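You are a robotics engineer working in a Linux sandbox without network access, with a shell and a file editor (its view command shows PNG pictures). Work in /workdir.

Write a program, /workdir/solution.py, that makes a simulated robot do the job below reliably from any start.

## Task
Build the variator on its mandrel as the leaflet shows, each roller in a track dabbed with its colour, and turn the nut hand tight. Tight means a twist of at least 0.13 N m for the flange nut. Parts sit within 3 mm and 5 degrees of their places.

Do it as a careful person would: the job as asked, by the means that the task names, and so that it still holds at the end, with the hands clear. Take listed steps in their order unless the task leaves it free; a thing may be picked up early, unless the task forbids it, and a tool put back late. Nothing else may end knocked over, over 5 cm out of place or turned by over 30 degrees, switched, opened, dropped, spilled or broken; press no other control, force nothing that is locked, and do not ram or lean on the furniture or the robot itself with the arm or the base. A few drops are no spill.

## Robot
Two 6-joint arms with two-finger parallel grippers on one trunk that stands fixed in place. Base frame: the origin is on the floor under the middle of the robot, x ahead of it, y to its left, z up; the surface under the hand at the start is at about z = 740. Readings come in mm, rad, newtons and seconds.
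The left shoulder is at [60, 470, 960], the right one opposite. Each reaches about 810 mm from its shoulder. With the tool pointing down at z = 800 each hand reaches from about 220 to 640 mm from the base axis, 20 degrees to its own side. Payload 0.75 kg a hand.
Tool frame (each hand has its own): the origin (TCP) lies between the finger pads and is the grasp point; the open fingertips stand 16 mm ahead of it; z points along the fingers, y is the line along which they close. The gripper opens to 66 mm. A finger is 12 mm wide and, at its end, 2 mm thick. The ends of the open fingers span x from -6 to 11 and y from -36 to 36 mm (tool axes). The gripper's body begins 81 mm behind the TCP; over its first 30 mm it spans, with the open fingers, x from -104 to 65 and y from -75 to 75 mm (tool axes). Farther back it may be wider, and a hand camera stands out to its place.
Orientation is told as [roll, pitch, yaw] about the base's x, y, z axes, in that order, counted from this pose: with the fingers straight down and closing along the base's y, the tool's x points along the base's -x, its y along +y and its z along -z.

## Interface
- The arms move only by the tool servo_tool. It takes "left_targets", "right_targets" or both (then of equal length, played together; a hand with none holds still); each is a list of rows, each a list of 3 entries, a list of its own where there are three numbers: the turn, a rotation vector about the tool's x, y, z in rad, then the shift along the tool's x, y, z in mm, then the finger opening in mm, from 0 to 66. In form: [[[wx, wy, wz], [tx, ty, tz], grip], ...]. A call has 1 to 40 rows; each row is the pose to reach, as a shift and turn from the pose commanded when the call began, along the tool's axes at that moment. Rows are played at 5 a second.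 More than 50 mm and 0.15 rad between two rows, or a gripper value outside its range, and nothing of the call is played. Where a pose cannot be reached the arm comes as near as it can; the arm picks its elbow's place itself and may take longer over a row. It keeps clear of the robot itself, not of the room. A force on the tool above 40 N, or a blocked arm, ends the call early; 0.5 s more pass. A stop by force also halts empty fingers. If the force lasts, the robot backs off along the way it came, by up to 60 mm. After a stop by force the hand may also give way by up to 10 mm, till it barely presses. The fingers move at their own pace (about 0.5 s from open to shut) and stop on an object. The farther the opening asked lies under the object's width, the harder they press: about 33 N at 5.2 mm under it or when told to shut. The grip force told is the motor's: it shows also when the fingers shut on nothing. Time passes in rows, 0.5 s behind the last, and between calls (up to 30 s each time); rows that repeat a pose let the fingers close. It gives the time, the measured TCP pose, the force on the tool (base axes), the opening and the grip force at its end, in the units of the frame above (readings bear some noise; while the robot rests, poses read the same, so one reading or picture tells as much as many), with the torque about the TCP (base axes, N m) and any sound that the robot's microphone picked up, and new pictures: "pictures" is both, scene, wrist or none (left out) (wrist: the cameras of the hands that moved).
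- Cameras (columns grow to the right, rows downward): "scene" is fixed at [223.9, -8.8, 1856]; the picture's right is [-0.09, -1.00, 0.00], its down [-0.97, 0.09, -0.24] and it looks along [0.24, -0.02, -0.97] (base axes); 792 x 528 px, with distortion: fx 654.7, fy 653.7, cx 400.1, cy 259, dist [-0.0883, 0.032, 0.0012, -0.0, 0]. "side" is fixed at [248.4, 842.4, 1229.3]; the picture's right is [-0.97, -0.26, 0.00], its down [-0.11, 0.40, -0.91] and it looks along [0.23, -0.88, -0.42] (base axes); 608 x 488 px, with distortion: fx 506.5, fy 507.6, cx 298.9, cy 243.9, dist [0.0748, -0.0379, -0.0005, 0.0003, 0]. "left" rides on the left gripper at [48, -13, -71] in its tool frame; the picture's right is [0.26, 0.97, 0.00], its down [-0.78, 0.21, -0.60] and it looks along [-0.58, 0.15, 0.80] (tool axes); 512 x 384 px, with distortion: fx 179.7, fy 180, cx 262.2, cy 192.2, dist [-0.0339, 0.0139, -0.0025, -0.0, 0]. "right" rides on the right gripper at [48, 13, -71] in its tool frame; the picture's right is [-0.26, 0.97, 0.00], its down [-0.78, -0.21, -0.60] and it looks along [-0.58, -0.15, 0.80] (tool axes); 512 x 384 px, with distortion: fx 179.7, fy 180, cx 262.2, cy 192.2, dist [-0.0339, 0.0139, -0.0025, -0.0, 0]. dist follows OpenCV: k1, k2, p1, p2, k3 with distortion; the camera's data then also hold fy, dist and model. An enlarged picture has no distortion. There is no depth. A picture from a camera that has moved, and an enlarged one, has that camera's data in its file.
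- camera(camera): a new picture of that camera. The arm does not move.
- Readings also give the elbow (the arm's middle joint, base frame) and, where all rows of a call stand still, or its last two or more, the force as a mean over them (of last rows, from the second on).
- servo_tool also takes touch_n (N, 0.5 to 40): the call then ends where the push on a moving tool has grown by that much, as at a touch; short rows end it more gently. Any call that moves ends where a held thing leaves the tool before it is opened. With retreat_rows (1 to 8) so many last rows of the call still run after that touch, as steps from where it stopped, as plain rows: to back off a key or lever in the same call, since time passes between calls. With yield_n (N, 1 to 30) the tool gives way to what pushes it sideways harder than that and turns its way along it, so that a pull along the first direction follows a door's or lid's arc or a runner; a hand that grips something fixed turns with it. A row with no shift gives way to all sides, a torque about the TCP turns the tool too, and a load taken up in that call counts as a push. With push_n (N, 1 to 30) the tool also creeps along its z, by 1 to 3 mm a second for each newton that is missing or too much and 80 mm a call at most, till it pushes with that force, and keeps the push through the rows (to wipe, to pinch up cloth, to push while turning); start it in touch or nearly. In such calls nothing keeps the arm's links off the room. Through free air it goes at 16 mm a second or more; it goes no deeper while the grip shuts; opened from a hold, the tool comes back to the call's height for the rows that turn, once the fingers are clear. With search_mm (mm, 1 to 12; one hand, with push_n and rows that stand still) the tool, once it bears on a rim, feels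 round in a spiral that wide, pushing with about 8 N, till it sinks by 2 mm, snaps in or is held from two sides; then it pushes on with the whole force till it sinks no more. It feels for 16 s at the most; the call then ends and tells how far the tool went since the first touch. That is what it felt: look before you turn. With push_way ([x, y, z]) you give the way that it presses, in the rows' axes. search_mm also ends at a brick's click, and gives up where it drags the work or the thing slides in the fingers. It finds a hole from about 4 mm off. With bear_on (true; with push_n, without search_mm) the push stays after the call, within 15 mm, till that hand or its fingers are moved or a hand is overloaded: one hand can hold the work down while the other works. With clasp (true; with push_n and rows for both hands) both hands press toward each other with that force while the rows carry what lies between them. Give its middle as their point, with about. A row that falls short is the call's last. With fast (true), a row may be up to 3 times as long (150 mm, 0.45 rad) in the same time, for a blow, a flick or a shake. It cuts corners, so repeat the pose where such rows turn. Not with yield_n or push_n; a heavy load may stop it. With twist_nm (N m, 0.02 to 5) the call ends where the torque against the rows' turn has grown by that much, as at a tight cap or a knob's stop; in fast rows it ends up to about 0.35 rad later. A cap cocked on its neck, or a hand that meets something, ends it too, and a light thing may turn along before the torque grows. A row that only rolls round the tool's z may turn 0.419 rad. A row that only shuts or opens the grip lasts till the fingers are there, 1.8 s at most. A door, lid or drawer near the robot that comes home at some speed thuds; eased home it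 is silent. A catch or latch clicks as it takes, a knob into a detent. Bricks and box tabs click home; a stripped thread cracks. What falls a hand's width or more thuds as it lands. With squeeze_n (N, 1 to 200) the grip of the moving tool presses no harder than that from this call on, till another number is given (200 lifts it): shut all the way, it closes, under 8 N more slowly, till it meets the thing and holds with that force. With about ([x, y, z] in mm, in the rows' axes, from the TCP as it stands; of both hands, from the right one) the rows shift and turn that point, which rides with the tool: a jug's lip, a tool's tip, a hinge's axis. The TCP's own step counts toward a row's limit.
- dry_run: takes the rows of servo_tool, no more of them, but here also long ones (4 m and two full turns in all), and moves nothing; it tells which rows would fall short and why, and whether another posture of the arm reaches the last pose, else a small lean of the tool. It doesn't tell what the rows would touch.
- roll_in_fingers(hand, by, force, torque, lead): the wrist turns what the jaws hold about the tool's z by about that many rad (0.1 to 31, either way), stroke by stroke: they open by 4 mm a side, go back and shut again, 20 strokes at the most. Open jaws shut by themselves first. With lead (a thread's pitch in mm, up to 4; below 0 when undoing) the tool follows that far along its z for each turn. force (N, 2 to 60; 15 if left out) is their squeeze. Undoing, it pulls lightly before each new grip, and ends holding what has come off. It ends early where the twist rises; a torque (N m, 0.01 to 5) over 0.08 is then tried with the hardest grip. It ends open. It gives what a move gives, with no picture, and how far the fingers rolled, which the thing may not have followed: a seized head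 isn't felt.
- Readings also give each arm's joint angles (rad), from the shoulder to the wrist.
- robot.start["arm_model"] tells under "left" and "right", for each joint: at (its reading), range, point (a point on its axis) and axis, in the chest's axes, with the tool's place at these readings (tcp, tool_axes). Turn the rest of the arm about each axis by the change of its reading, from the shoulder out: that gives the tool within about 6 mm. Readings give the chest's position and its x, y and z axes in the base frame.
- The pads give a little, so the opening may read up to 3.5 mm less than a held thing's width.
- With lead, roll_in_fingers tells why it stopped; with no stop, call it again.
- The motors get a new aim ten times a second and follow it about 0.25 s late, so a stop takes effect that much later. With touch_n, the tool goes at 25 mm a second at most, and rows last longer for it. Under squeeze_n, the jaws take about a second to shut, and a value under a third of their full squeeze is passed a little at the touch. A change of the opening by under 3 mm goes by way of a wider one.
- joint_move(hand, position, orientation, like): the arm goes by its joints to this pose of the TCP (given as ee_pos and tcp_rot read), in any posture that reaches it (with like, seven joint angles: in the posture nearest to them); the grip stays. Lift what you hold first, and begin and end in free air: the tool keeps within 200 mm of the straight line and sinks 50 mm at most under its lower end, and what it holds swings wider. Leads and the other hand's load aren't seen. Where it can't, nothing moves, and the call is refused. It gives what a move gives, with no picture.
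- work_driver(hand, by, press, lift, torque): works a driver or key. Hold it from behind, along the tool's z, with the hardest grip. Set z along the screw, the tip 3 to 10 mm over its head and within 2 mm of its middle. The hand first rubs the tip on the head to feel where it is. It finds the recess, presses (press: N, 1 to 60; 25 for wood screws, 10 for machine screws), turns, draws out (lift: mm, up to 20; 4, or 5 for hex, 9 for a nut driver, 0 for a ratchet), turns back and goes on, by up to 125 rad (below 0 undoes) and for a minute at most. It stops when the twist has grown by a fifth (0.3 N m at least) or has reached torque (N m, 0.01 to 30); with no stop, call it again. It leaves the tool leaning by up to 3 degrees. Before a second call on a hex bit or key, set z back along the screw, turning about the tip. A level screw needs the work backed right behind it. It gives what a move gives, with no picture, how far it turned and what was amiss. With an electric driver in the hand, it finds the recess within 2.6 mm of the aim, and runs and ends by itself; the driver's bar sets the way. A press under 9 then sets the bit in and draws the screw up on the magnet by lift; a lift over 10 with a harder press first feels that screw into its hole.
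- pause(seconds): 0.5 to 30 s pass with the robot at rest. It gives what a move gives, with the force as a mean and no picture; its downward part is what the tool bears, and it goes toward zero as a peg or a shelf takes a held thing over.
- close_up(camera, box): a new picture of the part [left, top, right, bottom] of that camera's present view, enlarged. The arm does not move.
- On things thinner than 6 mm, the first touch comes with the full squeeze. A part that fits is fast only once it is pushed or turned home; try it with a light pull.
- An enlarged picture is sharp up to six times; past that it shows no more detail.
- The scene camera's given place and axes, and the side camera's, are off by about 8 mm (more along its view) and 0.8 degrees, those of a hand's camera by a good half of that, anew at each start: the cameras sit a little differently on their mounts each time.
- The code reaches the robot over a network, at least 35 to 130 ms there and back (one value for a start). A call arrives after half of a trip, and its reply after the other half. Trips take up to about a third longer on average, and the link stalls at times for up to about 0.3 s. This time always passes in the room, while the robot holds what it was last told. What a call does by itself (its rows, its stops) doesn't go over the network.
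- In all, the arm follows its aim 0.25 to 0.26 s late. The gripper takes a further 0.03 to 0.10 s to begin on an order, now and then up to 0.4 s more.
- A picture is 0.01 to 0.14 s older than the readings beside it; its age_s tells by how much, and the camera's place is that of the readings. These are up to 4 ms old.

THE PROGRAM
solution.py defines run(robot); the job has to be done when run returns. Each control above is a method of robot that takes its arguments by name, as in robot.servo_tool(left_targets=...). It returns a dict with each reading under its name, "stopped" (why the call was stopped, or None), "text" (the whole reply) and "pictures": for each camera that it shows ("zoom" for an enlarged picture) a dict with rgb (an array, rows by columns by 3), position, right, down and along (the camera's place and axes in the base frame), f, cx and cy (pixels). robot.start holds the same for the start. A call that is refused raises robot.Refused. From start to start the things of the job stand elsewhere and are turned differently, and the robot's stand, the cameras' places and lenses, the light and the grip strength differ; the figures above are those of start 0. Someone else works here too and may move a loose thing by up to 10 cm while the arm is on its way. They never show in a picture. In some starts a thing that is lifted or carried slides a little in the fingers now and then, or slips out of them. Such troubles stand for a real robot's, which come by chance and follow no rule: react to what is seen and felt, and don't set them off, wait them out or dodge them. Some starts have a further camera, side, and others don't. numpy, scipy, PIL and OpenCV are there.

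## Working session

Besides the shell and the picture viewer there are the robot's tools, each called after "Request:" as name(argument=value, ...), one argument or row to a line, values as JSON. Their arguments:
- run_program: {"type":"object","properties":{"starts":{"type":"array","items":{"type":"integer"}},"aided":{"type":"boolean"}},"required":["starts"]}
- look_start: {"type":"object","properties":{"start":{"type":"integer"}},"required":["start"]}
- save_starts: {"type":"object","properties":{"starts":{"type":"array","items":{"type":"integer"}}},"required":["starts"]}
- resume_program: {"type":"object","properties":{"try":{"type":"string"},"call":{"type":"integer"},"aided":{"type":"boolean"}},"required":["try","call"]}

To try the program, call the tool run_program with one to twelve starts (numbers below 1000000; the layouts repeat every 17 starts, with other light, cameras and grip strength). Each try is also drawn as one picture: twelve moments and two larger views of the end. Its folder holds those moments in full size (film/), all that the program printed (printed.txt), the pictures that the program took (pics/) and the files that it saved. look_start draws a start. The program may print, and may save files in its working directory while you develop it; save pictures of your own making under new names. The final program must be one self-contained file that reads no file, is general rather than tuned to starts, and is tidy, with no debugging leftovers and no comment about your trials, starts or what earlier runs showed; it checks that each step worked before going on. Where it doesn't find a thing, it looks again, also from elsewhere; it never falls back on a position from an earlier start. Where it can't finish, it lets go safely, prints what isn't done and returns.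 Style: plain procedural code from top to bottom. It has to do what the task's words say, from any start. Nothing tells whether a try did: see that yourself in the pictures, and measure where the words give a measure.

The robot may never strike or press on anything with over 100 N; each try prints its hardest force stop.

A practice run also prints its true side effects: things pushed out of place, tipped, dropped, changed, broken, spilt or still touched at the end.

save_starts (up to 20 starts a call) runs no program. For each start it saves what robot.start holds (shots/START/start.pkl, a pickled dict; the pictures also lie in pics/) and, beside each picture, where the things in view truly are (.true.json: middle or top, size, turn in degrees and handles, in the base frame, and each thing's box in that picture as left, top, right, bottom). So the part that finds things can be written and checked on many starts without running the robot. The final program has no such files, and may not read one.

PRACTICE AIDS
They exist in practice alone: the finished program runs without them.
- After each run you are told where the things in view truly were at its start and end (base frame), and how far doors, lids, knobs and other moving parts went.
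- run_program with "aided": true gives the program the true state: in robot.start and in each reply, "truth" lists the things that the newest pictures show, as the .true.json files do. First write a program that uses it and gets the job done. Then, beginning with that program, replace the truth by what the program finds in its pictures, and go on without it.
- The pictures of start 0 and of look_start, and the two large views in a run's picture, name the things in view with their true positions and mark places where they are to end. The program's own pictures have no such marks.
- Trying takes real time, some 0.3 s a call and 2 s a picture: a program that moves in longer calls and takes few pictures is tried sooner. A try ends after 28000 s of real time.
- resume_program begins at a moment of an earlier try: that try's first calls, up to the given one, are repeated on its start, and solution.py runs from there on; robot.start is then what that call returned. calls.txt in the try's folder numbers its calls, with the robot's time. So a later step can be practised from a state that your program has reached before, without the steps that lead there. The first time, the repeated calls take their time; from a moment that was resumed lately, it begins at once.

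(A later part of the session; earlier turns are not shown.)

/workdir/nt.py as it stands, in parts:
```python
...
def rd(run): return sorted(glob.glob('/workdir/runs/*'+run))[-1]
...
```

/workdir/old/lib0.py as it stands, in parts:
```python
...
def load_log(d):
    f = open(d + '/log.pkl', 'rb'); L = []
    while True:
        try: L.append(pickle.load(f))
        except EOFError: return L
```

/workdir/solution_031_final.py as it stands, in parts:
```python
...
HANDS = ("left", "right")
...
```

```bash
cd /workdir; cat dev/g_move.py dev/d_arm.py
```

```text
# ---------------------------------------------------------------- keeping clear of things on the way

MAIN, LEAST_STEP = [0, 1, 2, 4], np.array([0, 5, 5, 0, 5, 0]) / 1000
PARKED = {h: pose([330, y, 1020], DOWN) for h, y in zip(HANDS, (400, -400))}
BODY = np.array([(x, y, -81, 4) for x in (-22, -11, 0, 11, 22) for y in np.linspace(-76, 76, 13)]
                + [(x, y, -108, 5) for x in (-22, 22) for y in (-76, -50, 50, 76)]
                + [(x, y, z, 5) for x, z in ((45, -83), (54, -77), (62, -70), (69, -82), (55, -93), (34, -90)) for y in (-24, -8, 8, 24)]
                + [(x, y, z, 5) for x, z in ((-99, -102), (-108, -122), (-77, -110), (-55, -119), (-38, -125)) for y in (-22, -7, 7, 22)]
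                + [(0, 0, z, 45) for z in (-135, -165, -200)], float)


def hand_points(opening):
    """Points on the hand, each with the gap that it needs."""
    s = np.array([0, 2, 4, 7, 10, 14, 19, 25, 32, 40, 50, 62, 75, 88])[:, None, None, None]
    across, outer, side = np.linspace(0, 1, 5)[:, None, None], np.array([0, 1])[:, None], np.array([-1, 1])
    wide = np.minimum(s, 72)
    x = -1.26 - 0.369 * wide + across * (10 + 0.561 * wide)
    y = side * (opening / 2 - 0.09 + 0.105 * s + outer * np.minimum(1.74 + 0.351 * s, 22))
    return np.vstack([np.stack(np.broadcast_arrays(x, y, 15.19 - s, 0.2 + 0.035 * s), -1).reshape(-1, 4), BODY])


def part_points(part):
    """Points on a part, in its own frame."""
    return np.vstack([part["shape"]["hull"], part["shape"]["X"][::4]])


def clearance(poses, points, solids, floor=True):
    """The least gap to spare between points that ride on any of the poses and the things around."""
    poses = np.reshape(poses, (-1, 4, 4))
    X = points[:, :3] @ np.swapaxes(poses[:, :3, :3], 1, 2) + poses[:, None, :3, 3]
    needed = points[:, 3] if points.shape[1] > 3 else np.zeros(len(points))
    return (gaps(X.reshape(-1, 3), solids, 14 + needed.max(), floor).reshape(X.shape[:2]) - needed).min()


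def strain(h, T):
    """How awkward tool poses are for an arm; infinite where it does not reach them."""
    q0, q1, q2, q3, q4, q5 = np.moveaxis(joints_for(h, T), -1, 0)
    bend = q2 - CRANK
    ok = (bend > 0.47) & (bend < 2.5) & (np.abs(q0) < 1.9) & (q1 < 1.215) & (np.abs(q3) < 1.9) & (q4 > 0.3) & (q4 < 2.05) & (np.abs(q5) < 2.85)
    cost = 6 * (1 + T[..., 2, 2]) + 6 * np.maximum(0.85 - bend, 0) + 20 * np.maximum(0.6 - bend, 0)
    cost += 60 * np.maximum(q1 - 1.16, 0) + 3 * np.maximum(0.6 - q4, 0) + 0.4 * q3 ** 2 + 0.1 * q5 ** 2
    return np.where(ok, cost, np.inf)


def within_reach(h, T):
    """The pose, drawn in toward the shoulder as far as it has to be."""
    wrist = T[:3, 3] - HAND * T[:3, 2] - SHOULDER[h]
    beyond = np.hypot(*wrist[:2]) - np.sqrt(592 ** 2 - wrist[2] ** 2)
    return shifted(T, -max(beyond, 0) * unit(wrist * [1, 1, 0]))


def plumb(h, T, rise):
    """The joints along the way straight up from a pose."""
    return [joints_for(h, within_reach(h, shifted(T, z * UP))) for z in np.linspace(0, rise, int(abs(rise) / 18) + 2)]


def here(h):
    return tool_pose(h, ARM[h]["q"])


def go_on(reply):
    if reply["stopped"]:
        raise Setback(reply["stopped"])
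    if any(arm["held"] and arm["width"] < arm["held"]["width"] - 2 for arm in ARM.values()):
        raise Setback("a part slipped in the fingers")
    return reply


def go(h, path, **options):
    return go_on(follow(h, path, **options))


def is_parked(h):
    return np.linalg.norm(here(h)[:3, 3] - PARKED[h][:3, 3]) < 60


def travel(h, T, **options):
    """Moves one hand to a pose, once the other is out of the way."""
    for other in HANDS:
        if other != h and not is_parked(other):
            carry(other, PARKED[other])
    return carry(h, T, **options)


def carry(h, T, **options):
    """Up, across and down, no higher than the things between require."""
    start, part = here(h), ARM[h]["held"]
    points, solids = hand_points(ARM[h]["width"]), others(part)
    if part:
        points = np.vstack([points, np.insert(apply(part["in_hand"], part_points(part)), 3, 0, 1)])
    for z in np.arange(max(start[2, 3], T[2, 3]), 1200, 15):
        rise, fall = plumb(h, start, z - start[2, 3]), plumb(h, T, z - T[2, 3])[::-1]
        across = np.linspace(rise[-1], fall[0], 2 * steps_between(h, rise[-1], fall[0], 30) + 1)
        poses = tool_pose(h, across)
        ends = min(clearance(poses[[0, -1]], points, solids), 12)
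        if z > 1020 or (ends > 4 and clearance(poses, points, solids) > ends - 2):
            break
    path = rise[1:] * int(z > start[2, 3] + 2) + fall[:1] + fall[1:] * int(z > T[2, 3] + 2)
    return go(h, path, stride=28 if part else 40, **options)


def settle(h, T, point):
    """Brings a point of the tool down to where it is at the pose T; gives what is missing.

    The joints stick, and more so when they turn back, so each keeps its way through the last two steps."""
    arm, goal = ARM[h], joints_for(h, T)
    step = goal - joints_for(h, shifted(T, 5 * UP))
    way = np.where(np.abs(step) > 0.002, np.sign(step), np.where(arm["way"] < 0, -1, 1))
    step[MAIN] = (way * np.maximum(np.abs(step), LEAST_STEP))[MAIN]
    aside = np.array([0.003 * way[0], 0, 0, 0, 0, 0])
    path = plumb(h, shifted(T, 20 * UP), max(here(h)[2, 3] - T[2, 3] - 20, 0))[-2:0:-1]
    go(h, [q - 2 * aside for q in path] + [goal - 4 * step - 2 * aside, goal - 2 * step - aside], stride=12)
    weight, aimed = 1 / np.array([0.2, 0.2, 0.3, 0.01, 0.01, 0.01]), arm["q"]
    for target in (tool_pose(h, goal - step * [0, 1, 1, 1, 1, 1]), T):
        miss = mismatch(target, tool_pose(h, aimed + 1e-4 * np.eye(7, 6, -1)), point)
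        if miss[0, 2] > 14:
            break
        J, change = ((miss[1:] - miss[0]).T / 1e-4)[:, MAIN], np.zeros(6)
        bounds = np.where(way[MAIN] > 0, 0, -np.inf), np.where(way[MAIN] < 0, 0, np.inf)
        change[MAIN] = lsq_linear(J * weight[:, None], -miss[0] * weight, bounds, method="bvls").x
        go_on(play(h, [arm["q"] + arm["lead"] + change] * 2, touch_n=25))
        aimed = (aimed + change + arm["q"]) / 2
    return mismatch(here(h), T, point)[:3]


# ---------------------------------------------------------------- taking pictures

def zoom(h, box):
    picture = W["robot"].close_up(camera=h, box=[int(b) for b in box])["pictures"]["zoom"]
    return dict(hand_view(h, picture), n=picture["n"])  #D
    return hand_view(h, picture)


def look(h, X, radius):
    """An enlarged picture of what lies within the radius of a point."""
    lens = W["lens", h]
    u, depth = project(dict(lens, T=here(h) @ mount(h)), np.array(X, float))
    off = (u - lens["c"]) / lens["f"]
    u = lens["c"] + lens["f"] * off * (1 - 0.025 * min(off @ off, 4))
    half = np.clip(lens["f"] * radius / max(depth, radius) * np.sqrt(1 + off @ off), 32, 186) * np.array([4 / 3, 1])
    u = np.clip(u, half + 1, lens["size"] - half - 1)
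    return zoom(h, np.r_[u - half, u + half])


def viewpoint(h, X, distance, lowest, earlier=(), spare=20):
    """A pose from which a hand's camera has a good view of a point, unlike the earlier ones: (cost, pose)."""
    facing = np.arctan2(*(X - SHOULDER[h])[1::-1])
    yaw, tilt, far = (a.ravel() for a in np.meshgrid(facing + np.radians(np.arange(-90, 91, 15)), np.radians([-15, 0, 15, 30, 42]), [1, 1.25, 1.6, 2, 2.6]))
    R = tool_axes(yaw, tilt)
    eye = CAL[h]["mount"][:3, 3]
    sight = R @ unit(np.array([-0.17, -0.006 * eye[1], 1.0]))
    poses = pose(X - sight * (far * distance)[:, None] - R @ eye, R)
    cost = 0.5 * strain(h, poses) + 5 * np.log(far) + 3 * (1 + sight[:, 2]) + np.where(poses[:, 2, 3] < lowest, np.inf, 0)
    for T in earlier:
        cost += 5 * np.exp(-(np.linalg.norm(poses[:, :3, :3] - T[:3, :3], axis=(1, 2)) / 0.9) ** 2)
        cost += 8 * np.exp(-(np.linalg.norm(sight - unit(X - apply(T, eye)), axis=1) / 0.33) ** 2) * (distance < 160)
    points, solids = hand_points(66), others()
    if LEAFLET["T"] is None:
        cost[poses[:, 0, 3] > 560] = np.inf
    ring = X + 14 * np.array([(1, 0, 0), (0, 1, 0), (-1, 0, 0), (0, -1, 0)])
    around = [(m, T) for m, T in solids if np.linalg.norm(apply(T, m["middle"]) - X) > 30]
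    best = np.inf, None
    for k in np.argsort(cost):
        if cost[k] >= best[0]:
            break
        if clearance(poses[k], points + [0, 0, 0, spare], solids) > 0:
            blocked = sum(hidden(m, apply(inv(T), ring), apply(inv(T) @ poses[k], eye)) for m, T in around if m["radius"] > 20) > 0
            best = min(best, (cost[k] + 4 * np.mean(blocked), poses[k]), key=lambda b: b[0])
    return best


def go_to_see(X, distance, earlier, lowest=830):
    """Brings the hand that can do it best to a new viewpoint, which joins the earlier ones; gives that hand."""
    rated = {h: viewpoint(h, X, distance, lowest, earlier, 60 if ARM[h]["held"] else 20) for h in HANDS}
    h = min(HANDS, key=lambda h: rated[h][0] + 1.5 * is_parked(h) + 3 * bool(ARM[h]["held"]))
    if rated[h][1] is None:
        raise Setback("no hand can get a view of the place")
    earlier.append(rated[h][1])
    travel(h, earlier[-1])
    if ARM[h]["width"] < 55 and not ARM[h]["held"]:
        set_fingers(h, 66)
    return h


# ---------------------------------------------------------------- moving the arms

# q: the joints as read; lead: how far their aims lie ahead of them; way: how each last turned.
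ARM = {h: dict(way=np.zeros(6), lead=np.zeros(6), grip=66.0, held=None) for h in HANDS}
JOINT_STEP = np.array([0.1, 0.09, 0.11, 0.14, 0.14, 0.2])
STILL = np.array([1e-4, 1e-4, 2e-4, 4e-4, 4e-4, 2e-3])


class Setback(Exception):
    """A step did not go as planned."""


def take_in(reply):
    W["time"] = reply.get("time_s", W.get("time", 0.0))
    for h in HANDS:
        if h + "_ee_pos" in reply:
            R = Rotation.from_euler("xyz", reply[h + "_tcp_rot"]).as_matrix() @ DOWN
            ARM[h].update(q=inverse(h, pose(reply[h + "_ee_pos"], R)), width=reply[h + "_width"], force=np.array(reply[h + "_ft_force"]))
    return reply


def lag(q, way):
    """How far the joints' aims have to lead them, against weight and friction, when they turn the given ways."""
    load = (0.9 * UPPER * np.sin(q[1] + CRANK) + 0.5 * FORE * np.sin(q[1] + q[2])) / 400 - 0.9
    return (np.array([0, -22 - 18 * load, -11.5 - 12 * load, 0, 0, 0]) + way * np.array([4, 13.8 + 9 * load, 7, 2.7, 1.8, 4.3])) / 1000


def steps_between(h, q0, q1, stride, pace=1.0):
    T0, T1 = forward(h, np.array([q0, q1]))
    swing = np.arccos(np.clip((np.trace(T0[:3, :3].T @ T1[:3, :3]) - 1) / 2, -1, 1))
    return int(np.ceil(max(1e-6, np.linalg.norm(T1[:3, 3] - T0[:3, 3]) / stride, swing / 0.14 / pace, (np.abs(q1 - q0) / JOINT_STEP).max() / pace)))


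def play(h, aims, **options):
    """Sends joint aims as rows of the servo; steps that are too long are split."""
    arm = ARM[h]
    origin = last = arm["q"] + arm["lead"]
    rows, todo = [], list(aims)
    while todo:
        if steps_between(h, last, todo[0], 48) > 1:
            todo.insert(0, (last + todo[0]) / 2)
        else:
            last = todo.pop(0)
            rows.append(last)
    for k in range(0, len(rows), 40):
        steps = inv(forward(h, origin)) @ forward(h, np.array(rows[k:k + 40]))
        targets = [[rotvec(D[:3, :3]).tolist(), D[:3, 3].tolist(), float(arm["grip"])] for D in steps]
        reply = take_in(W["robot"].servo_tool(**{h + "_targets": targets}, **options))
        origin = rows[k:k + 40][-1]
        if reply["stopped"]:
            arm["way"], arm["lead"] = np.zeros(6), lag(arm["q"], 0)
            return reply
    arm["lead"] = np.clip(origin - arm["q"], lag(arm["q"], -1), lag(arm["q"], 1))
    return reply


def follow(h, path, stride=35, pace=0.9, **options):
    """Leads the joints through a path of readings."""
    arm = ARM[h]
    aims, last, lead, moving = [], arm["q"], arm["lead"], False
    for q in path:
        moving = np.abs(q - last) > STILL
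        arm["way"] = np.where(moving, np.sign(q - last), arm["way"])
        n = steps_between(h, last, q, stride, pace)
        for k in range(1, n + 1):
            at = last + (q - last) * moving * k / n
            lead = np.where(moving, lag(at, arm["way"]), lead)
            aims.append(at + lead)
        last = at
    before = arm["q"]
    reply = play(h, aims + aims[-1:], **options)
    if not reply["stopped"]:
        driven = moving & ((len(path) > 1) | ((arm["q"] - before) * arm["way"] > 4 * STILL))
        arm["lead"] = np.where(driven, lag(arm["q"], arm["way"]), arm["lead"])
    return reply


def stay(h, rows, **options):
    return play(h, [ARM[h]["q"] + ARM[h]["lead"]] * rows, **options)


def set_fingers(h, opening):
    ARM[h]["grip"] = float(np.clip(opening, 0, 66))
    return stay(h, 3)
```

```bash
cd /workdir; cat dev/h_find.py dev/g_survey.py; cat nt.py tv.py
```

```text
# ---------------------------------------------------------------- finding the parts

def colour_of(v, m, T):
    """The colour of what a view shows within a shape's outline."""
    middle, eye = apply(T, m["middle"]), v["T"][:3, 3]
    grid = np.stack(np.meshgrid(*[np.linspace(-1, 1, 26)] * 2), -1).reshape(-1, 2) * m["radius"]
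    across = np.linalg.svd((middle - eye)[None])[2][1:]
    X = middle + grid @ across
    X = X[hidden(m, apply(inv(T), eye + 2 * (X - eye)), apply(inv(T), eye), 0.6)]
    X = X[in_sight(v, X, [])]
    return np.median(sample(v, project(v, X)[0][None])[0], 0) if len(X) else np.zeros(3)


def views_of(views, X, radius, most=2):
    """The views that show the surroundings of a point, the steepest first."""
    ring = X + radius * np.array([(0, 0, 0), (1, 0, 0), (0, 1, 0), (-1, 0, 0), (0, -1, 0)])
    rated = [(in_sight(v, ring, []).mean() * 3 + unit(v["T"][:3, 3] - X)[2], k) for k, v in enumerate(views)]
    return [views[k] for rating, k in sorted(rated, reverse=True)[:most] if rating > 1.8]


def table_mask(chart):
    """Which cells of the map belong to the table top."""
    mat = (np.linalg.norm(tint(chart["rgb"] / 64) - mat_tint(chart), axis=2) < 0.17) & chart["covered"]
    count, labels, stats, _ = cv2.connectedComponentsWithStats(cv2.morphologyEx(mat.astype(np.uint8), cv2.MORPH_OPEN, np.ones((5, 5))))
    points = [np.argwhere(labels == k)[:, ::-1] for k in range(1, count) if stats[k, 4] > 0.15 * stats[1:, 4].max()]
    points += [project(MAP, apply(b["T"], b["shape"]["hull"]))[0] for b in BOARDS.values()]
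    return cv2.fillConvexPoly(np.zeros(mat.shape, np.uint8), cv2.convexHull(np.vstack(points).astype(np.int32)), 1)


def unexplained(chart):
    """How much each cell of the map looks like a small thing that is not known yet."""
    logs = np.log(chart["rgb"].astype(np.float32) / 64 + 25)
    gx, gy = cv2.Sobel(logs, -1, 1, 0), cv2.Sobel(logs, -1, 0, 1)
    free = cv2.erode(table_mask(chart) * chart["covered"], np.ones((7, 7)))
    behind = apply(inv(LEAFLET["T"]), chart["points"])
    free[(behind[..., 0] > 20) & (np.abs(behind[..., 1]) < 209 + 0.7 * behind[..., 0])] = 0
    for m, T in others(*BOARDS.values()):
        X = apply(T, m["hull"])
        hull = cv2.convexHull(project(MAP, X)[0].round().astype(np.int32))
        cv2.polylines(cv2.fillConvexPoly(free, hull, 0), [hull], True, 0, int(3 + 0.12 * min(X[:, 2].max() - TABLE, 70)))
    for h, board in BOARDS.items():
        for x, y, r, z in PEGS[h] + [(x * side, y, 4, 9) for x in range(116, 141, 6) for side in (-1, 1) for y in (-110, 110)]:
            cv2.circle(free, tuple(project(MAP, apply(board["T"], [x, y, 9]))[0].round().astype(int).tolist()), int(r / 2 + z / 10 + 1), 0, -1)
    xx, yy, xy = (cv2.GaussianBlur((a * b).sum(2) * free, (0, 0), 3.5) for a, b in ((gx, gx), (gy, gy), (gx, gy)))
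    return np.sqrt(np.maximum((xx + yy) / 2 - np.hypot((xx - yy) / 2, xy), 0)) * free


def rest_guesses(k, X):
    """The ways in which a kind of part may lie at a spot."""
    stands = [BOARDS[h]["T"] @ home for h in HANDS for kept, home in STANDS[h] if kept is k]
    return ([resting(k["shape"], rz(np.radians(yaw)) @ R, X) for R, yaws in k["rests"] for yaw in yaws]
            + [T @ pose(R=rz(np.radians(yaw))) for T in stands if np.linalg.norm((T[:3, 3] - X)[:2]) < 30 for yaw in k["rests"][0][1][:4]])


def pixels_per_mm(v, T):
    return v["f"] / np.linalg.norm(v["T"][:3, 3] - T[:3, 3])


def best_fit(views, m, starts, solids, belief, expected=None, share=0.65):
    """Fits a shape from each of the starts; gives the best score and pose. It scores less if not that share of it is in sight."""
    sigmas = np.clip(np.array([1.3, 0.9, 0.55, 0.3, 0.15, 0.15]) * pixels_per_mm(views[0], starts[0]), [3, 2, 1.5, 1.2, 1, 1], 10)
    fits = [fit(views, m, T, belief, solids, sigmas, expected) for T in starts]
    open_view = dict(T=views[0]["T"], f=1, c=9, size=99, fingers=[])
    full = [share * len(seen_edges(open_view, m, f[0])[0]) for f in fits]
    return max(((score * min(1, count / max(n, 20)), T) for (T, score, count, _), n in zip(fits, full)), key=lambda f: f[0])


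def match(views, k, guesses, reach, solids):
    """The best of the guesses about a part, each slid up to reach mm and fitted: (score, pose)."""
    views = [without_edges_of(v, solids) for v in views]
    v, m = views[0], k["shape"]
    shrink = int(np.clip(round(pixels_per_mm(v, guesses[0]) * (1.6 if k["leans"] else 0.6)), 1, 6))
    found = search(v, m, guesses, reach, solids, shrink)
    if k["leans"]:
        tipped = [L for _, T in found[:3] for a in (0.5, 1.1) for L in leaning(T, a * k["leans"], apply(T, m["middle"]), 6)[1:]]
        tipped = [resting(m, L[:3, :3], apply(L, m["middle"])) for L in tipped]
        found = sorted(found + search(v, m, tipped, 12, solids, shrink), key=lambda f: -f[0])
    sides = {}
    for T in [T for _, T in found] or guesses[:1]:
        sides.setdefault(tuple(T[2, :3].round()), []).append(T)
    fits = [(*best_fit(views, m, starts[:n], solids, spread(5, 0.08, 0.1, 15)), starts) for starts, n in zip(sides.values(), (5, 3, 2))]
    # A nut on its head shows only circles, and these also fit one that stands upright.
    *firm, starts = max(fits, key=lambda f: f[0] - 0.15 * (k is NUT and f[1][2, 2] < -0.9))
    loose = best_fit(views, m, [firm[1]] + starts[:3], solids, spread(5, 4, 8, 15))
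    score, T = loose if loose[0] > firm[0] + (0 if k["leans"] else 0.15 if k is ROLLER else 0.07) else firm
    X, middle = apply(T, m["hull"]), apply(T, m["middle"])
    sunk, sight = max(0, (ground(middle[None])[0] - X[:, 2]).max()) * (not k["leans"]), v["T"][:3, 3] - middle
    T = shifted(T, sight * sunk / sight[2])
    return score * (1 - np.mean(gaps(apply(T, m["X"]), solids, floor=False) < -1.5)) ** 2, T


def read_colour(rgb):
    """Blue or yellow."""
    return "blue" if rgb[2] > rgb[0] else "yellow"


def adopt(k, T, v):
    """Takes a fitted pose as that of a missing part of its kind."""
    colour = read_colour(colour_of(v, k["shape"], T)) if k is ROLLER else None
    missing = [p for p in parts_of(k) if p["T"] is None]
    part = next((p for p in missing if p["colour"] == colour), missing[0])
    part.update(T=T, colour=colour)


def missing_kinds():
    return [k for k in KINDS if any(p["T"] is None for p in parts_of(k))]


def examine(X, radius, kinds):
    """Takes a close look at a spot, and notes the missing part that lies there; a doubtful match has to hold from a second side."""
    size, earlier = max(k["shape"]["radius"] for k in kinds), []
    if all(viewpoint(h, X, 150 + size, 830)[1] is None for h in HANDS):
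        return
    v = look(go_to_see(X, 150 + size, earlier), X, radius + size + 5)
    results = [(*match([v], k, rest_guesses(k, X), radius + 0.4 * k["shape"]["radius"], others()), k) for k in kinds]
    score, T, k = max(results, key=lambda r: r[0])
    note("examine " + k["name"], v, [(k["shape"], T)], [r[0] for r in results], X=X, kinds=[k["name"] for k in kinds], radius=radius)  #D
    if 0.5 < score < 0.7:
        X = apply(T, k["shape"]["middle"])
        second = look(go_to_see(X, 130 + size, earlier), X, k["shape"]["radius"] + 15)
        both, T = match([second, v], k, [T] + rest_guesses(k, X), 8, others())
        score, G = match([second], k, [T] + rest_guesses(k, X), 8, others())
        note("examine2 " + k["name"], second, [(k["shape"], T)], [both, score])  #D
        score, T = (both, T) if both > 0.55 else (score * (both > 0.35), G)
    if score > 0.52:
        adopt(k, T, v)


def check_stands(views):
    for h in HANDS:
        for k, home in STANDS[h]:
            T = BOARDS[h]["T"] @ home
            if not is_any(k, *missing_kinds()) or any(p["T"] is not None and np.linalg.norm(p["T"][:3, 3] - T[:3, 3]) < 10 for p in PARTS):
                continue
            near = views_of(views, T[:3, 3], 20)
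            score, T = best_fit(near, k["shape"], [T @ pose(R=rz(np.radians(a))) for a in k["rests"][0][1][:4]], others(), spread(1.5, 0.08, 0.1, 2))
            note("stand " + k["name"], None, [], score)  #D
            if score > 0.42:
                adopt(k, T, near[0])
            elif is_any(k, *missing_kinds()):
                examine(T[:3, 3], 8, [k])


def find_parts(views, chart, most=20):
    """Looks closely at whatever the map shows that could be a missing part."""
    for k in [k for k in missing_kinds() if k["leans"]]:
        spots, rated = peaks(cv2.GaussianBlur(unexplained(chart), (0, 0), 13), 100, 2), []
        spots += [search(chart, k["shape"], [pose([500, y, TABLE + 5], rz(a)) for a in np.radians(range(0, 120, 15))], 230)[0][1][:3, 3]
                  for y in (380, 100, -180, -400)]
        for X in spots:
            near = views_of(views, X + 20 * UP, 50)
            if near and all(np.linalg.norm(X - T[:3, 3]) > 8 for _, T in rated):
                rated.append(match(near, k, rest_guesses(k, X), 30, others()))
        rated.sort(key=lambda r: -r[0])
        note("map " + k["name"], None, [], rated[0][0])  #D
        if rated[0][0] > 0.56:
            adopt(k, rated[0][1], views_of(views, rated[0][1][:3, 3], 50)[0])
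        for X in [rated[0][1][:3, 3]] + spots:
            if is_any(k, *missing_kinds()):
                examine(X, 30, [k])
    unseen = np.ones(chart["covered"].shape, np.uint8)
    note("map", chart, [], 0)  #D
    while most > 0 and any(not k["leans"] for k in missing_kinds()):
        spots = peaks(unexplained(chart) * unseen, 30, min(most, sum(p["T"] is None for p in PARTS)))
        most -= max(len(spots), 1)
        for X in sorted(spots, key=lambda X: X[1] * (1 if is_parked("left") else -1)):
            cv2.circle(unseen, tuple(project(MAP, X)[0].round().astype(int).tolist()), 10, 0, -1)
            kinds = [k for k in missing_kinds() if not k["leans"]]
            if kinds and gaps(X[None], [(p["shape"], p["T"]) for p in PARTS if p["T"] is not None])[0] > 2:
                examine(X, 20, kinds)


def survey():
    views = overview()
    learn_arms(map_of(views))
    chart = find_boards(views)
    W["table"] = cv2.distanceTransform(table_mask(chart), cv2.DIST_L2, 3) * 2
    check_stands(views)
    find_parts(views, chart)


# ---------------------------------------------------------------- a map of the table

MAP = dict(T=pose([520, 50, TABLE + 20009], [[0, -1, 0], [-1, 0, 0], [0, 0, -1]]), f=10000.0, c=np.array([270.0, 165.0]))
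SURVEY = dict(left=((350, 380, 0, -5), (380, 190, -20, -10), (490, 420, 10, -5), (510, 160, -40, 5)),
              right=((360, -290, 10, -10), (340, -100, 0, -10), (520, -350, 20, -5), (520, -110, 50, 15)))
TILES = ([85, 0, 285, 150], [240, 0, 440, 150], [85, 115, 285, 265], [240, 115, 440, 265])


def map_of(views):
    """Blends views into one picture of the table from straight above, 2 mm to the pixel."""
    cells = on_level(MAP, np.stack(np.meshgrid(np.arange(0, 544, 4) + 1.5, np.arange(0, 332, 4) + 1.5), -1), TABLE + 9)
    fine = on_level(MAP, np.stack(np.meshgrid(np.arange(544), np.arange(332)), -1), TABLE + 9)
    total, weights = np.zeros((2, 332, 544, 3)), np.zeros((2, 332, 544, 1))
    for v in views:
        seen = in_sight(place_view(v), cells.reshape(-1, 3), []).reshape(cells.shape[:2]).astype(np.uint8)
        inside = np.clip(cv2.distanceTransform(seen, cv2.DIST_L2, 3) - 1, 0, 5) ** 2
        steep = unit(v["T"][:3, 3] - cells)[..., 2].clip(0) ** 16
        weight = cv2.resize(inside * steep, (544, 332))[..., None]
        total[HANDS.index(v["hand"])] += weight * sample(v, project(v, fine)[0])
        weights[HANDS.index(v["hand"])] += weight
    both = (weights[..., 0] > 0.3).all(0)
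    left, right = total[:, both] / weights[:, both] + 1
    cast = np.sqrt(np.median(left / right, 0))
    rgb = np.minimum((total[0] / cast + total[1] * cast) / (weights.sum(0) + 1e-12), 255)
    chart = make_view(dict(rgb=rgb, f=MAP["f"], cx=MAP["c"][0], cy=MAP["c"][1]), MAP["T"])
    return dict(chart, points=fine, grain=0.5, covered=weights.sum(0)[..., 0] > 0)


def overview():
    """Pictures of the whole table from above."""
    views = []
    for h in HANDS:
        for x, y, yaw, tilt in SURVEY[h]:
            note_mount(h, travel(h, pose([x, y, 1000], tool_axes(np.radians(yaw), np.radians(tilt))), pictures="wrist"))
            views += [zoom(h, box) for box in TILES]
            if not CAL[h].get("fingers"):
                shots = []
                for opening in (14, 40, 66):
                    set_fingers(h, opening)
                    shots.append(zoom(h, [152, 130, 372, 295]))
                CAL[h]["fingers"] = fit_mount(h, shots)
    return views


def peaks(value, apart, most):
    """The table's points at the highest peaks of a map, at least so many mm apart."""
    value, found = value.astype(np.float32), []
    while len(found) < most and value.max() > 0:
        y, x = np.unravel_index(value.argmax(), value.shape)
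        found.append(on_level(MAP, [x, y], TABLE + 9))
        cv2.circle(value, (int(x), int(y)), int(apart / 2), 0, -1)
    return found


def tint(rgb):
    """Colour without brightness: red against green and blue against green."""
    logs = np.log(np.asarray(rgb, np.float32) + 4)
    return logs[..., [0, 2]] - logs[..., 1:2]


def mat_tint(chart):
    X = chart["points"]
    return np.median(tint(chart["rgb"] / 64)[chart["covered"] & (X[..., 0] > 380) & (np.abs(X[..., 1]) < 450) & (tint(chart["rgb"] / 64)[..., 0] < -0.15)], 0)


def mandrel_spots(chart):
    """Where the map shows the most blue in a ring as large as the mandrel's base."""
    colour = tint(chart["rgb"] / 64)
    blue = (colour[..., 1] > mat_tint(chart)[1] + 0.33) & (colour[..., 0] < -0.1)
    r = np.hypot(*np.mgrid[-45:46, -45:46]) * 2
    share = cv2.filter2D(blue.astype(np.float32), -1, ((r > 50) & (r < 88)).astype(np.float32))
    X = chart["points"]
    return peaks(share * (X[..., 0] > 270) * (X[..., 0] < 740), 120, 3)


def leaning(T, angle, pivot, count=4):
    """The pose and its like, tipped by the angle to several sides."""
    return [T] + [nudge(T, np.r_[0, 0, 0, angle * rz(2 * np.pi * k / count)[0]], pivot) for k in range(count)]


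def sight_mandrel(v, T, reach):
    """Looks for the mandrel's round part in one view, then for its base; gives score, pose and weights."""
    m, middle = MANDREL["shape"], T[:3, 3] + 50 * UP
    on_base = m["X"][:, 2] < 20
    top, base = (dict(m, X=m["X"][k], D=m["D"][k], sides=sides) for k, sides in ((~on_base, m["sides"]), (on_base, m["sides"][:0])))
    guesses = [shifted(L, k * (middle - v["T"][:3, 3])) for L in leaning(T, 0.07, middle) for k in (-0.07, -0.025, 0.025, 0.07)]
    starts = [T] + [G for _, G in search(v, top, guesses, reach, shrink=4)[:4]]
    R, score, count, H = max((fit([v], top, G, spread(10, 10, 4, 1), sigmas=(7, 5, 3.5, 2.5, 1.5, 1)) for G in starts), key=lambda f: f[1] * (f[2] > 80))
    turns = search(v, base, [R @ pose(R=rz(a)) for a in np.radians(np.arange(-90, 90, 3))], 2, shrink=4)
    fits = [fit([v], m, G, spread(10, 10, 4, 5), sigmas=(5, 3.5, 2.5, 1.5, 1, 1)) for G in [R] + [G for _, G in turns[:2]]]
    R, score, count, H = max(fits, key=lambda f: f[1])
    return score * (count > 120), R, H


def learn_arms(chart):
    """Each hand looks at the mandrel from several sides; this tells both its place and the errors of the arms."""
    spots = mandrel_spots(chart)
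    for h in HANDS:
        earlier, good = [], 0
        while good < 4 and len(earlier) < 9:
            known = MANDREL["T"] is not None
            X = MANDREL["T"][:3, 3] + 45 * UP if known else spots[len(earlier) // 2 % len(spots)] + 35 * UP
            _, T = viewpoint(h, X, 235, 850 if good > 1 else 935, earlier, spare=20 if good > 1 else 40)
            earlier.append(T)
            note_mount(h, travel(h, T, pictures="wrist"))
            v = look(h, X, 105 if good else 150)
            score, T, H = sight_mandrel(v, MANDREL["T"] if known else pose(X - 44 * UP), 30 if good > 1 else 75)
            note("mandrel", v, [(MANDREL["shape"], T)], score)  #D
            if score > 0.62:
                MANDREL["T"] = MANDREL["T"] if known else T
                note_sighting(MANDREL, v, T, H)
                calibrate()
                good += 1
        if good < 2:
            raise Setback("the mandrel was not found")


def find_boards(views):
    """Finds the boards and the leaflet; the boards' edges also refine what is known of the arms."""
    chart = map_of(views)
    yaws = np.radians(np.arange(-21, 22, 3))
    for h, y in zip(HANDS, (330, -210)):
        board = BOARDS[h]
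        T = search(chart, board["shape"], [pose([500, y, TABLE], rz(a)) for a in yaws], 170, shrink=1, most=200)[0][1]
        board["T"] = fit([chart], board["shape"], T, spread(10, 0.01, 0.01, 5), sigmas=(3, 2, 1.5, 1))[0]
        for v in views:
            T, score, count, H = fit([v], board["shape"], board["T"], spread(4, 4, 0.7, 1), others(board), sigmas=(3, 2, 1.5, 1))
            if score > 0.6 and count > 60:
                note_sighting(board, v, T, H)
    calibrate()
    chart = map_of(views)
    LEAFLET["T"] = search(chart, LEAFLET["shape"], [pose([720, 60, TABLE], rz(a)) for a in np.radians(np.arange(-22, 23, 2))], 150, shrink=1, most=200)[0][1]
    return chart
"""python3 nt.py rundir tagprefix [cols w] [n1,n2..] -> pics/m.png : the notes of a run, with the fitted edges drawn"""
from dv import *
def load_notes(run):
    out=[]; f=open(run+'/notes.pkl','rb')
    while True:
        try: out.append(pickle.load(f))
        except EOFError: return out
def view_of(run,d):
    v=dict(d['view']); rgb=cv2.imread(run+'/v%03d.png'%d['n'])[...,::-1]
    v['rgb']=make_view(dict(rgb=rgb,f=1,cx=0,cy=0),None)['rgb']; v['sharp']=rgb
    v['fingers']=[(fingers_shape(v['width']),v['tool'],-0.8)]
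    return v
def sheet(ims,cols,w,out='/workdir/pics/m.png'):
    h=w*3//4; ims=[cv2.resize(i,(w,h),interpolation=cv2.INTER_AREA) for i in ims]
    ims+=[np.zeros((h,w,3),np.uint8)]*(-len(ims)%cols)
    cv2.imwrite(out,np.vstack([np.hstack(ims[k:k+cols]) for k in range(0,len(ims),cols)]))
def drawn(run,d,marks=True):
    v=view_of(run,d); v['name']=''
    items=[(THINGS[i]['shape'],T) for i,T in d['items']]
    rest=[(t['shape'],T) for t,T in zip(THINGS,d['things']) if T is not None and all(np.linalg.norm(T[:3,3]-U[:3,3])>6 or t['shape'] is not m for m,U in items)]
    im=np.ascontiguousarray(v['sharp'][...,::-1])
    for m,T in items*marks:
        X,D=seen_edges(v,m,T,rest+[it for it in items if it[1] is not T])
        if len(X)==0: continue
        u,n,_=edge_lines(v,apply(T,X),D@T[:3,:3].T); o,w=match_edges(v,u,n,1.0)
        for p,ww in zip(u,w): cv2.circle(im,tuple((p*16).astype(int)),18,(0,255,0) if ww>0.4 else (255,0,255),-1,cv2.LINE_AA,4)
    cv2.putText(im,'%s %d %s %s'%(run.split('start')[-1],d['n'],d['tag'][:22],np.round(np.max(d['score']),2)),(3,22),0,0.8,(0,0,255),2)
    return im
exec(open('/workdir/dev/z_log.py').read().split('def say')[0])
def rd(run): return sorted(glob.glob('/workdir/runs/*'+run))[-1]
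def load_ck(run,k=-1):
    restore(pickle.load(open(sorted(glob.glob(run+'/ck*.pkl'))[k],'rb')))
def log_views(run,ns=None):
    V={}
    for d in load_log(run):
        if d['tag']!='close_up': take_in(d); continue
        n=int(d['files']['zoom'][1:4])
        if ns is None or n in ns:
            p=dict(d['pictures']['zoom'],rgb=cv2.imread(run+'/'+d['files']['zoom'])[...,::-1]); V[n]=dict(hand_view(d['args']['camera'],p),n=n,sharp=p['rgb'],name=str(n))
    return V
SV=[1,2,3,4,*range(8,24),*range(27,39)]
if __name__=='__main__':
    ims=[]
    for run in sys.argv[1].split(','):
        run=sorted(glob.glob('/workdir/runs/*'+run))[-1]
        N=[d for d in load_notes(run) if d['tag'].startswith(sys.argv[2])]
        if len(sys.argv)>5: N=[d for d in N if d['n'] in eval(sys.argv[5]+',')]
        ims+=[drawn(run,d) for d in N]
    print(len(ims)); sheet(ims,int(sys.argv[3]),int(sys.argv[4]))
import sys,glob,re
d=glob.glob('/workdir/runs/'+sys.argv[1]+'*')[0]; a,b=int(sys.argv[2]),int(sys.argv[3])
for l in open(d+'/trace.txt'):
    if 'CHECKP' not in l and a<=int(l.split()[0])<=b: print(re.sub(r'\s+',' ',l).replace('[ ','[').replace(' ]',']').strip()[:140])
```

```bash
cd /workdir; python3 tv.py 032_start126 370 470 | cut -c1-220
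```

```text
Traceback (most recent call last):
  File "/workdir/tv.py", line 4, in <module>
    if 'CHECKP' not in l and a<=int(l.split()[0])<=b: print(re.sub(r'\s+',' ',l).replace('[ ','[').replace(' ]',']').strip()[:140])
                                ~~~^^^^^^^^^^^^^^
ValueError: invalid literal for int() with base 10: '[-0.04'
```

```bash
cd /workdir; cat > tv.py <<'E'
import sys,glob,re
d=glob.glob('/workdir/runs/'+sys.argv[1]+'*')[0]; a,b=int(sys.argv[2]),int(sys.argv[3])
for l in open(d+'/trace.txt'):
    if not l.split() or not l.split()[0].isdigit(): continue
    if 'CHECKP' not in l and a<=int(l.split()[0])<=b: print(re.sub(r'\s+',' ',l).replace('[ ','[').replace(' ]',']').strip()[:140])
E
python3 tv.py 032_start126 365 640 | grep -v "  off\| off \|work \|turned by"
```

```text
366 528 loose roller v108 0.77
366 528 moved [-0.19 -0.95 0.02 -0.07 -0. -0.25]
369 531 settled [-0.86 -1.66 -0.64] [0.8 0.7 3.]
372 535 settled [-1.09 -0.45 -0.11] [1.5 0.7 2.9]
373 536 closed 12.7 for 14
375 538 held roller v109 0.87
375 538 slid [0.98 0.13 -0.74 0.03 0. 0.14] width 12.7
375 538 PUT roller right True 12.9 5 17.4
377 542 held roller v110 0.85
377 542 slid [0.2 0.1 -0.47 -0.31 -0. -0.37] width 12.7
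381 545 settled [0.14 1.39 2.83] [3.1 2.6 2.5]
384 549 settled [-0.57 -0.7 -0.96] [-3.6 -2.8 2.4]
387 552 settled [-0.96 -0.15 -0.36] [-1.6 -1. 3.]
390 556 settled [-0.61 0.53 -1.51] [1.2 2.5 2.6]
391 557 crept to [2.32 0.29 1.66] force [2.9 3.9 5.8]
392 558 crept to [3.02 0.64 1.23] force [3.2 3.3 8.5]
392 558 left 1.23 lift 5
396 561 firm 0.02 [0.99 -0.44 -0.01 -0.01 0. 0.72] [[0.41 0.6 -0.69]]
396 561 seated roller v113 0.02
397 563 SETBACK stopped in row 4 (right hand): the force on the tool passed its limit at 40 N (the readings are from after the stop); the co
400 566 SETBACK stopped in row 1 (right hand): the held thing left the tool; the commanded pose is now the measured one
411 585 firm 0.62 [1.05 -0.51 -0.62 0.63 -1.36 -0.01] [[0.29 -0.21 -0.93]
411 585 seated roller v117 0.62
411 585 MOVE roller None 17.75 0 None
411 585 spin left 91.03 of 172.48
416 593 settled [-0. -0.84 0.37] [-1.3 0.8 2.3]
417 594 closed 3.3 for 3.3
421 602 MOVE roller None 18.35 0 None
421 602 spin left 84.12 of 84.12
426 613 settled [1.22 0.03 0.66] [2.6 -3.5 2.4]
427 615 closed 3.7 for 3.3
431 623 MOVE roller right 11.75 1 26
434 633 loose roller v122 0.74
434 633 moved [-0.15 -0.89 0.08 0.02 0. 0.44]
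437 637 settled [-0.02 -0.2 -0.3] [0.7 1.6 3.2]
438 638 closed 12.7 for 14
440 640 held roller v123 0.73
440 640 slid [0.32 0.07 -0.28 -0.41 0. 0.63] width 12.7
440 640 PUT roller right True 12.01 2 17.4
442 644 held roller v124 0.76
442 644 slid [0.31 0.12 -0.54 0.24 0. -0.66] width 12.7
446 648 settled [-3.68 -1.64 -6.9] [1.5 0.5 6.8]
449 651 settled [-2.84 -0.65 -7.07] [2.7 0.6 9.4]
452 654 settled [-2.23 -0.42 -6.88] [-1.2 -3. 12.7]
455 658 settled [-1.75 -1.56 -6.01] [0.5 -1.6 12.5]
458 661 settled [-0.71 -0.27 -6.13] [-0.2 -1.1 13.9]
461 664 settled [-0.71 -0.71 -6.] [-6.6 -7.3 15.]
462 666 crept to [-0.82 -0.62 15.84] force [-4.9 -6.1 9.3]
462 666 left 15.84 lift 2
464 667 held roller v126 0.74
464 667 slid [0.05 0.01 -0.14 0.13 -0. -0.09] width 12.7
468 671 settled [-2.23 -2.67 -6.96] [3. 2.9 6.7]
471 674 settled [-0.99 -2.59 -7.19] [-0.4 -0.9 10.3]
474 677 settled [-0.92 -1.64 -6.7] [-1.3 0.4 12.7]
477 681 settled [-0.27 -0.78 -6.39] [-3.5 -4.8 12.7]
480 684 settled [-1.35 -2.79 -6.62] [-1.7 0.3 15.2]
483 687 settled [-0.19 -0.68 -6.19] [-5.7 -6.2 16.]
484 689 crept to [-0.91 -0.38 15.94] force [-2.6 -1.5 9.1]
484 689 left 15.94 lift 2
486 690 held roller v128 0.77
486 690 slid [0.04 0. -0.1 -0.12 0. -0.02] width 12.7
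490 694 settled [-1.87 -3.09 -6.73] [3.3 3.7 7.7]
493 697 settled [0.08 -2.55 -7.12] [-1.9 -1.4 9.9]
496 700 settled [-0.21 -0.69 -6.16] [-5.2 -4.9 11.4]
499 704 settled [-0.07 -1.1 -6.72] [-8.2 -7.7 14.9]
502 707 settled [-3.63 -3.27 -5.97] [-1. -0.2 13.4]
505 710 settled [-1.24 -0.92 -5.87] [0.3 0.5 14.9]
506 712 crept to [0.23 -1.34 16.] force [-2.9 -2.2 9.2]
506 712 left 16. lift 2
508 713 held roller v130 0.8
508 713 slid [-0.04 0.01 0.03 -0.04 0. 0.01] width 12.7
512 717 settled [-2.7 -0.4 -6.87] [-5. -6.7 7.8]
515 720 settled [-1.45 0.29 -6.65] [-4.4 -6.2 11.3]
518 724 settled [-2.19 -2.93 -6.48] [1. 0.7 11.8]
521 727 settled [-0.78 -1.76 -6.1] [-5.8 -6.5 12.4]
524 730 settled [-0.21 0.17 -6.01] [-2.7 -3.1 15.2]
527 734 settled [-1.88 -0.49 -6.29] [-2.1 -1.5 16.9]
528 735 crept to [-0.47 -0.6 15.94] force [-5.9 -7.7 8.9]
528 735 left 15.94 lift 2
530 736 held roller v132 0.7
530 736 slid [0.03 0.02 -0.08 -0.15 0. -0.1] width 12.7
534 740 settled [-3.6 -2.65 -6.86] [3.1 3.8 6.6]
537 743 settled [-0.88 -0.49 -6.8] [-5.8 -8. 10.]
540 747 settled [-1.82 -2.57 -6.2] [-4.6 -5.4 11.5]
543 750 settled [-1.54 -2.68 -6.02] [0.5 -0.3 11.7]
546 753 settled [-1. -0.85 -6.49] [1.3 2.2 14.9]
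549 756 settled [-1.53 -0.45 -6.42] [-4.4 -4.5 14.4]
550 758 crept to [1.58 0.42 16.15] force [-5.3 -6. 8.4]
550 758 left 16.15 lift 2
552 759 held roller v134 0.71
552 759 slid [-0.02 0.01 0. -0.06 -0. -0.07] width 12.7
556 763 settled [-4.37 -1.08 -6.24] [1.8 0.3 8.1]
559 766 settled [-1.76 -1.72 -7.17] [-1.5 -4.9 10.9]
562 770 settled [-1.09 -1.43 -6.72] [-6.1 -8.5 13.8]
565 773 settled [-2.37 -2.13 -6.38] [2.2 2.4 12.7]
568 776 settled [-1.33 -0.38 -6.21] [-6.5 -9. 16.5]
571 780 settled [-3.3 -3.25 -5.98] [0.1 -1.1 16.3]
572 781 crept to [1.19 1.74 15.83] force [-5.6 -7.3 8.9]
572 781 left 15.83 lift 2
574 782 held roller v136 0.75
574 782 slid [0. 0. -0.03 0.12 0. 0.16] width 12.7
578 786 settled [-3.96 -0.53 -7.26] [3.6 2.7 9.2]
581 790 settled [-1.02 -0.07 -6.92] [-4. -6.9 10.8]
584 793 settled [-3.04 -1.97 -6.88] [0.6 -2.6 11.5]
587 796 settled [-0.57 -0.29 -6.22] [0.8 -2.2 12.7]
590 800 settled [-0.26 -0.82 -6.54] [-9.9 -11.8 16.7]
593 803 settled [-1.24 -2.57 -6.12] [-1.5 -2.7 14.6]
594 804 crept to [0.92 0.59 15.96] force [-5.3 -6. 8.6]
594 804 left 15.96 lift 2
596 805 held roller v138 0.75
596 805 slid [-0.04 -0.01 0.04 -0.06 -0. -0.09] width 12.7
600 809 settled [-2.84 -0.12 -6.82] [-5.3 -7.6 9.7]
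603 812 settled [-1.96 -1.63 -6.43] [3. 3.3 10.9]
606 816 settled [-2.11 -2.01 -6.73] [2.3 0.8 11.9]
609 819 settled [-0.9 -0.66 -6.24] [-2.6 -5.2 14.5]
612 822 settled [-1.06 -1.06 -5.96] [-1.1 -1.1 13.9]
615 826 settled [-0.77 -0.52 -6.05] [-8.7 -9.2 15.3]
616 827 crept to [-1.83 0.36 15.81] force [-6.6 -7.5 9.1]
616 827 left 15.81 lift 2
618 834 crept to [-3.76 -5.66 8.36] force [-9.6 -10.3 7.8]
619 835 crept to [-3.35 -5.14 8.37] force [-8.5 -9.6 9.4]
624 845 SETBACK the roller does not go down
628 853 examine roller v141 [0.94]
628 853 MOVE roller right 12.19 1 26
630 859 loose roller v142 0.8
630 859 moved [-0.18 -0.08 0.06 -0.01 0.01 0.13]
633 862 settled [-1.1 -1.38 -0.48] [1.3 2. 2.7]
636 866 settled [-0.49 0.77 1.56] [-1.9 -3.8 2.6]
637 868 closed 12.9 for 14
639 869 held roller v143 0.58
639 869 slid [0.38 0.18 -0.52 0.4 -0. 0.26] width 12.9
639 869 PUT roller right True 12.62 4 17.4
```

```bash
cd /workdir; d=$(ls -d runs/032_start126*); sed -n '386,404p' $d/calls.txt | cut -c1-260; cat > /tmp/lg.py <<'E'
import sys; sys.path.insert(0,'/workdir')
from nt import *
run=rd(sys.argv[1]); a,b=int(sys.argv[2]),int(sys.argv[3])
L=load_log(run)
for n,d in enumerate(L):
    if a<=n<=b:
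        h=[h for h in HANDS if h+'_targets' in d.get('args',{})]
        if h:
            h=h[0]; r=d['args'][h+'_targets']
            print(n,h,len(r),np.round(r[-1][1],1),r[-1][2],d[h+'_ee_pos'],d[h+'_width'],d[h+'_grasp_force'],d[h+'_ft_force'],(d['stopped'] or '')[:60])
        else: print(n,d['tag'],d.get('files'))
E
python3 /tmp/lg.py 032_start126 388 404
```

```text
386 551.3 s servo_tool
387 552.2 s servo_tool
388 553.6 s servo_tool
389 554.6 s servo_tool
390 555.5 s servo_tool
391 556.9 s servo_tool
392 558.0 s servo_tool
393 559.6 s servo_tool
394 561.2 s servo_tool
395 561.2 s close_up
396 561.7 s close_up
397 563.0 s servo_tool
398 564.2 s servo_tool
399 565.4 s servo_tool
400 566.1 s servo_tool
401 567.3 s servo_tool
402 568.5 s servo_tool
403 571.3 s servo_tool
404 572.8 s servo_tool
388 right 4 [-2.9  1.6 -6.2] 0.0 [474.8, 13.1, 865.1] 12.7 32.3 [-1.7, 0.3, 2.0] 
389 right 2 [ 1.4 -3.3  1. ] 0.0 [477.6, 9.9, 863.4] 12.7 33.2 [0.1, 1.0, 2.0] 
390 right 2 [3.1 0.5 4. ] 0.0 [477.3, 9.7, 859.9] 12.7 33.3 [1.2, 2.5, 2.6] 
391 right 4 [0. 0. 0.] 0.0 [478.6, 10.6, 850.3] 12.7 32.5 [2.9, 3.9, 5.8] 
392 right 3 [0. 0. 0.] 0.0 [479.1, 10.9, 849.9] 12.7 33.1 [3.2, 3.3, 8.5] 
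393 right 3 [0. 0. 0.] 17.4 [479.0, 9.5, 848.0] 20.1 17.8 [3.0, 3.7, 5.3] 
394 right 5 [-45.3   0.1 -64.9] 17.4 [477.0, 9.6, 885.9] 19.8 17.9 [10.3, 11.6, -16.4] 
395 close_up {'zoom': 'v112.png'}
396 close_up {'zoom': 'v113.png'}
397 right 23 [ 274.7 -171.5 -316.8] 17.4 [477.0, 8.9, 900.6] 19.8 18.0 [3.3, 4.2, -1.1] stopped in row 4 (right hand): the force on the tool passed 
398 right 3 [0. 0. 0.] 17.4 [477.3, 8.8, 900.0] 19.8 17.7 [2.9, 4.2, -1.1] 
399 right 3 [-21.4   0.8 -33.2] 17.4 [476.2, 8.2, 908.3] 19.7 18.4 [9.4, 9.0, -13.5] 
400 right 9 [ 23.  -17.5  24.4] 17.4 [475.8, 7.3, 925.2] 17.4 0.1 [-2.3, -2.2, -1.1] stopped in row 1 (right hand): the held thing left the tool;
401 right 3 [0. 0. 0.] 17.4 [475.9, 7.3, 925.2] 17.4 0.1 [-1.5, -2.9, -0.2] 
402 right 3 [-16.8   1.8 -26.6] 17.4 [475.6, 6.9, 941.3] 17.4 0.0 [0.3, 0.1, -5.8] 
403 right 11 [ 38.2 -15.8  53.4] 17.4 [484.4, -2.2, 900.4] 17.4 0.2 [1.9, 2.7, 3.7] 
404 right 3 [0. 0. 0.] 66.0 [483.8, -2.5, 897.9] 65.7 0.0 [-3.5, -3.3, 2.3] 
```

```bash
cd /workdir; python3 nt.py 032_start126 "" 3 520 110,111,112,113,114,115,116,117,125
```

```text
18
```

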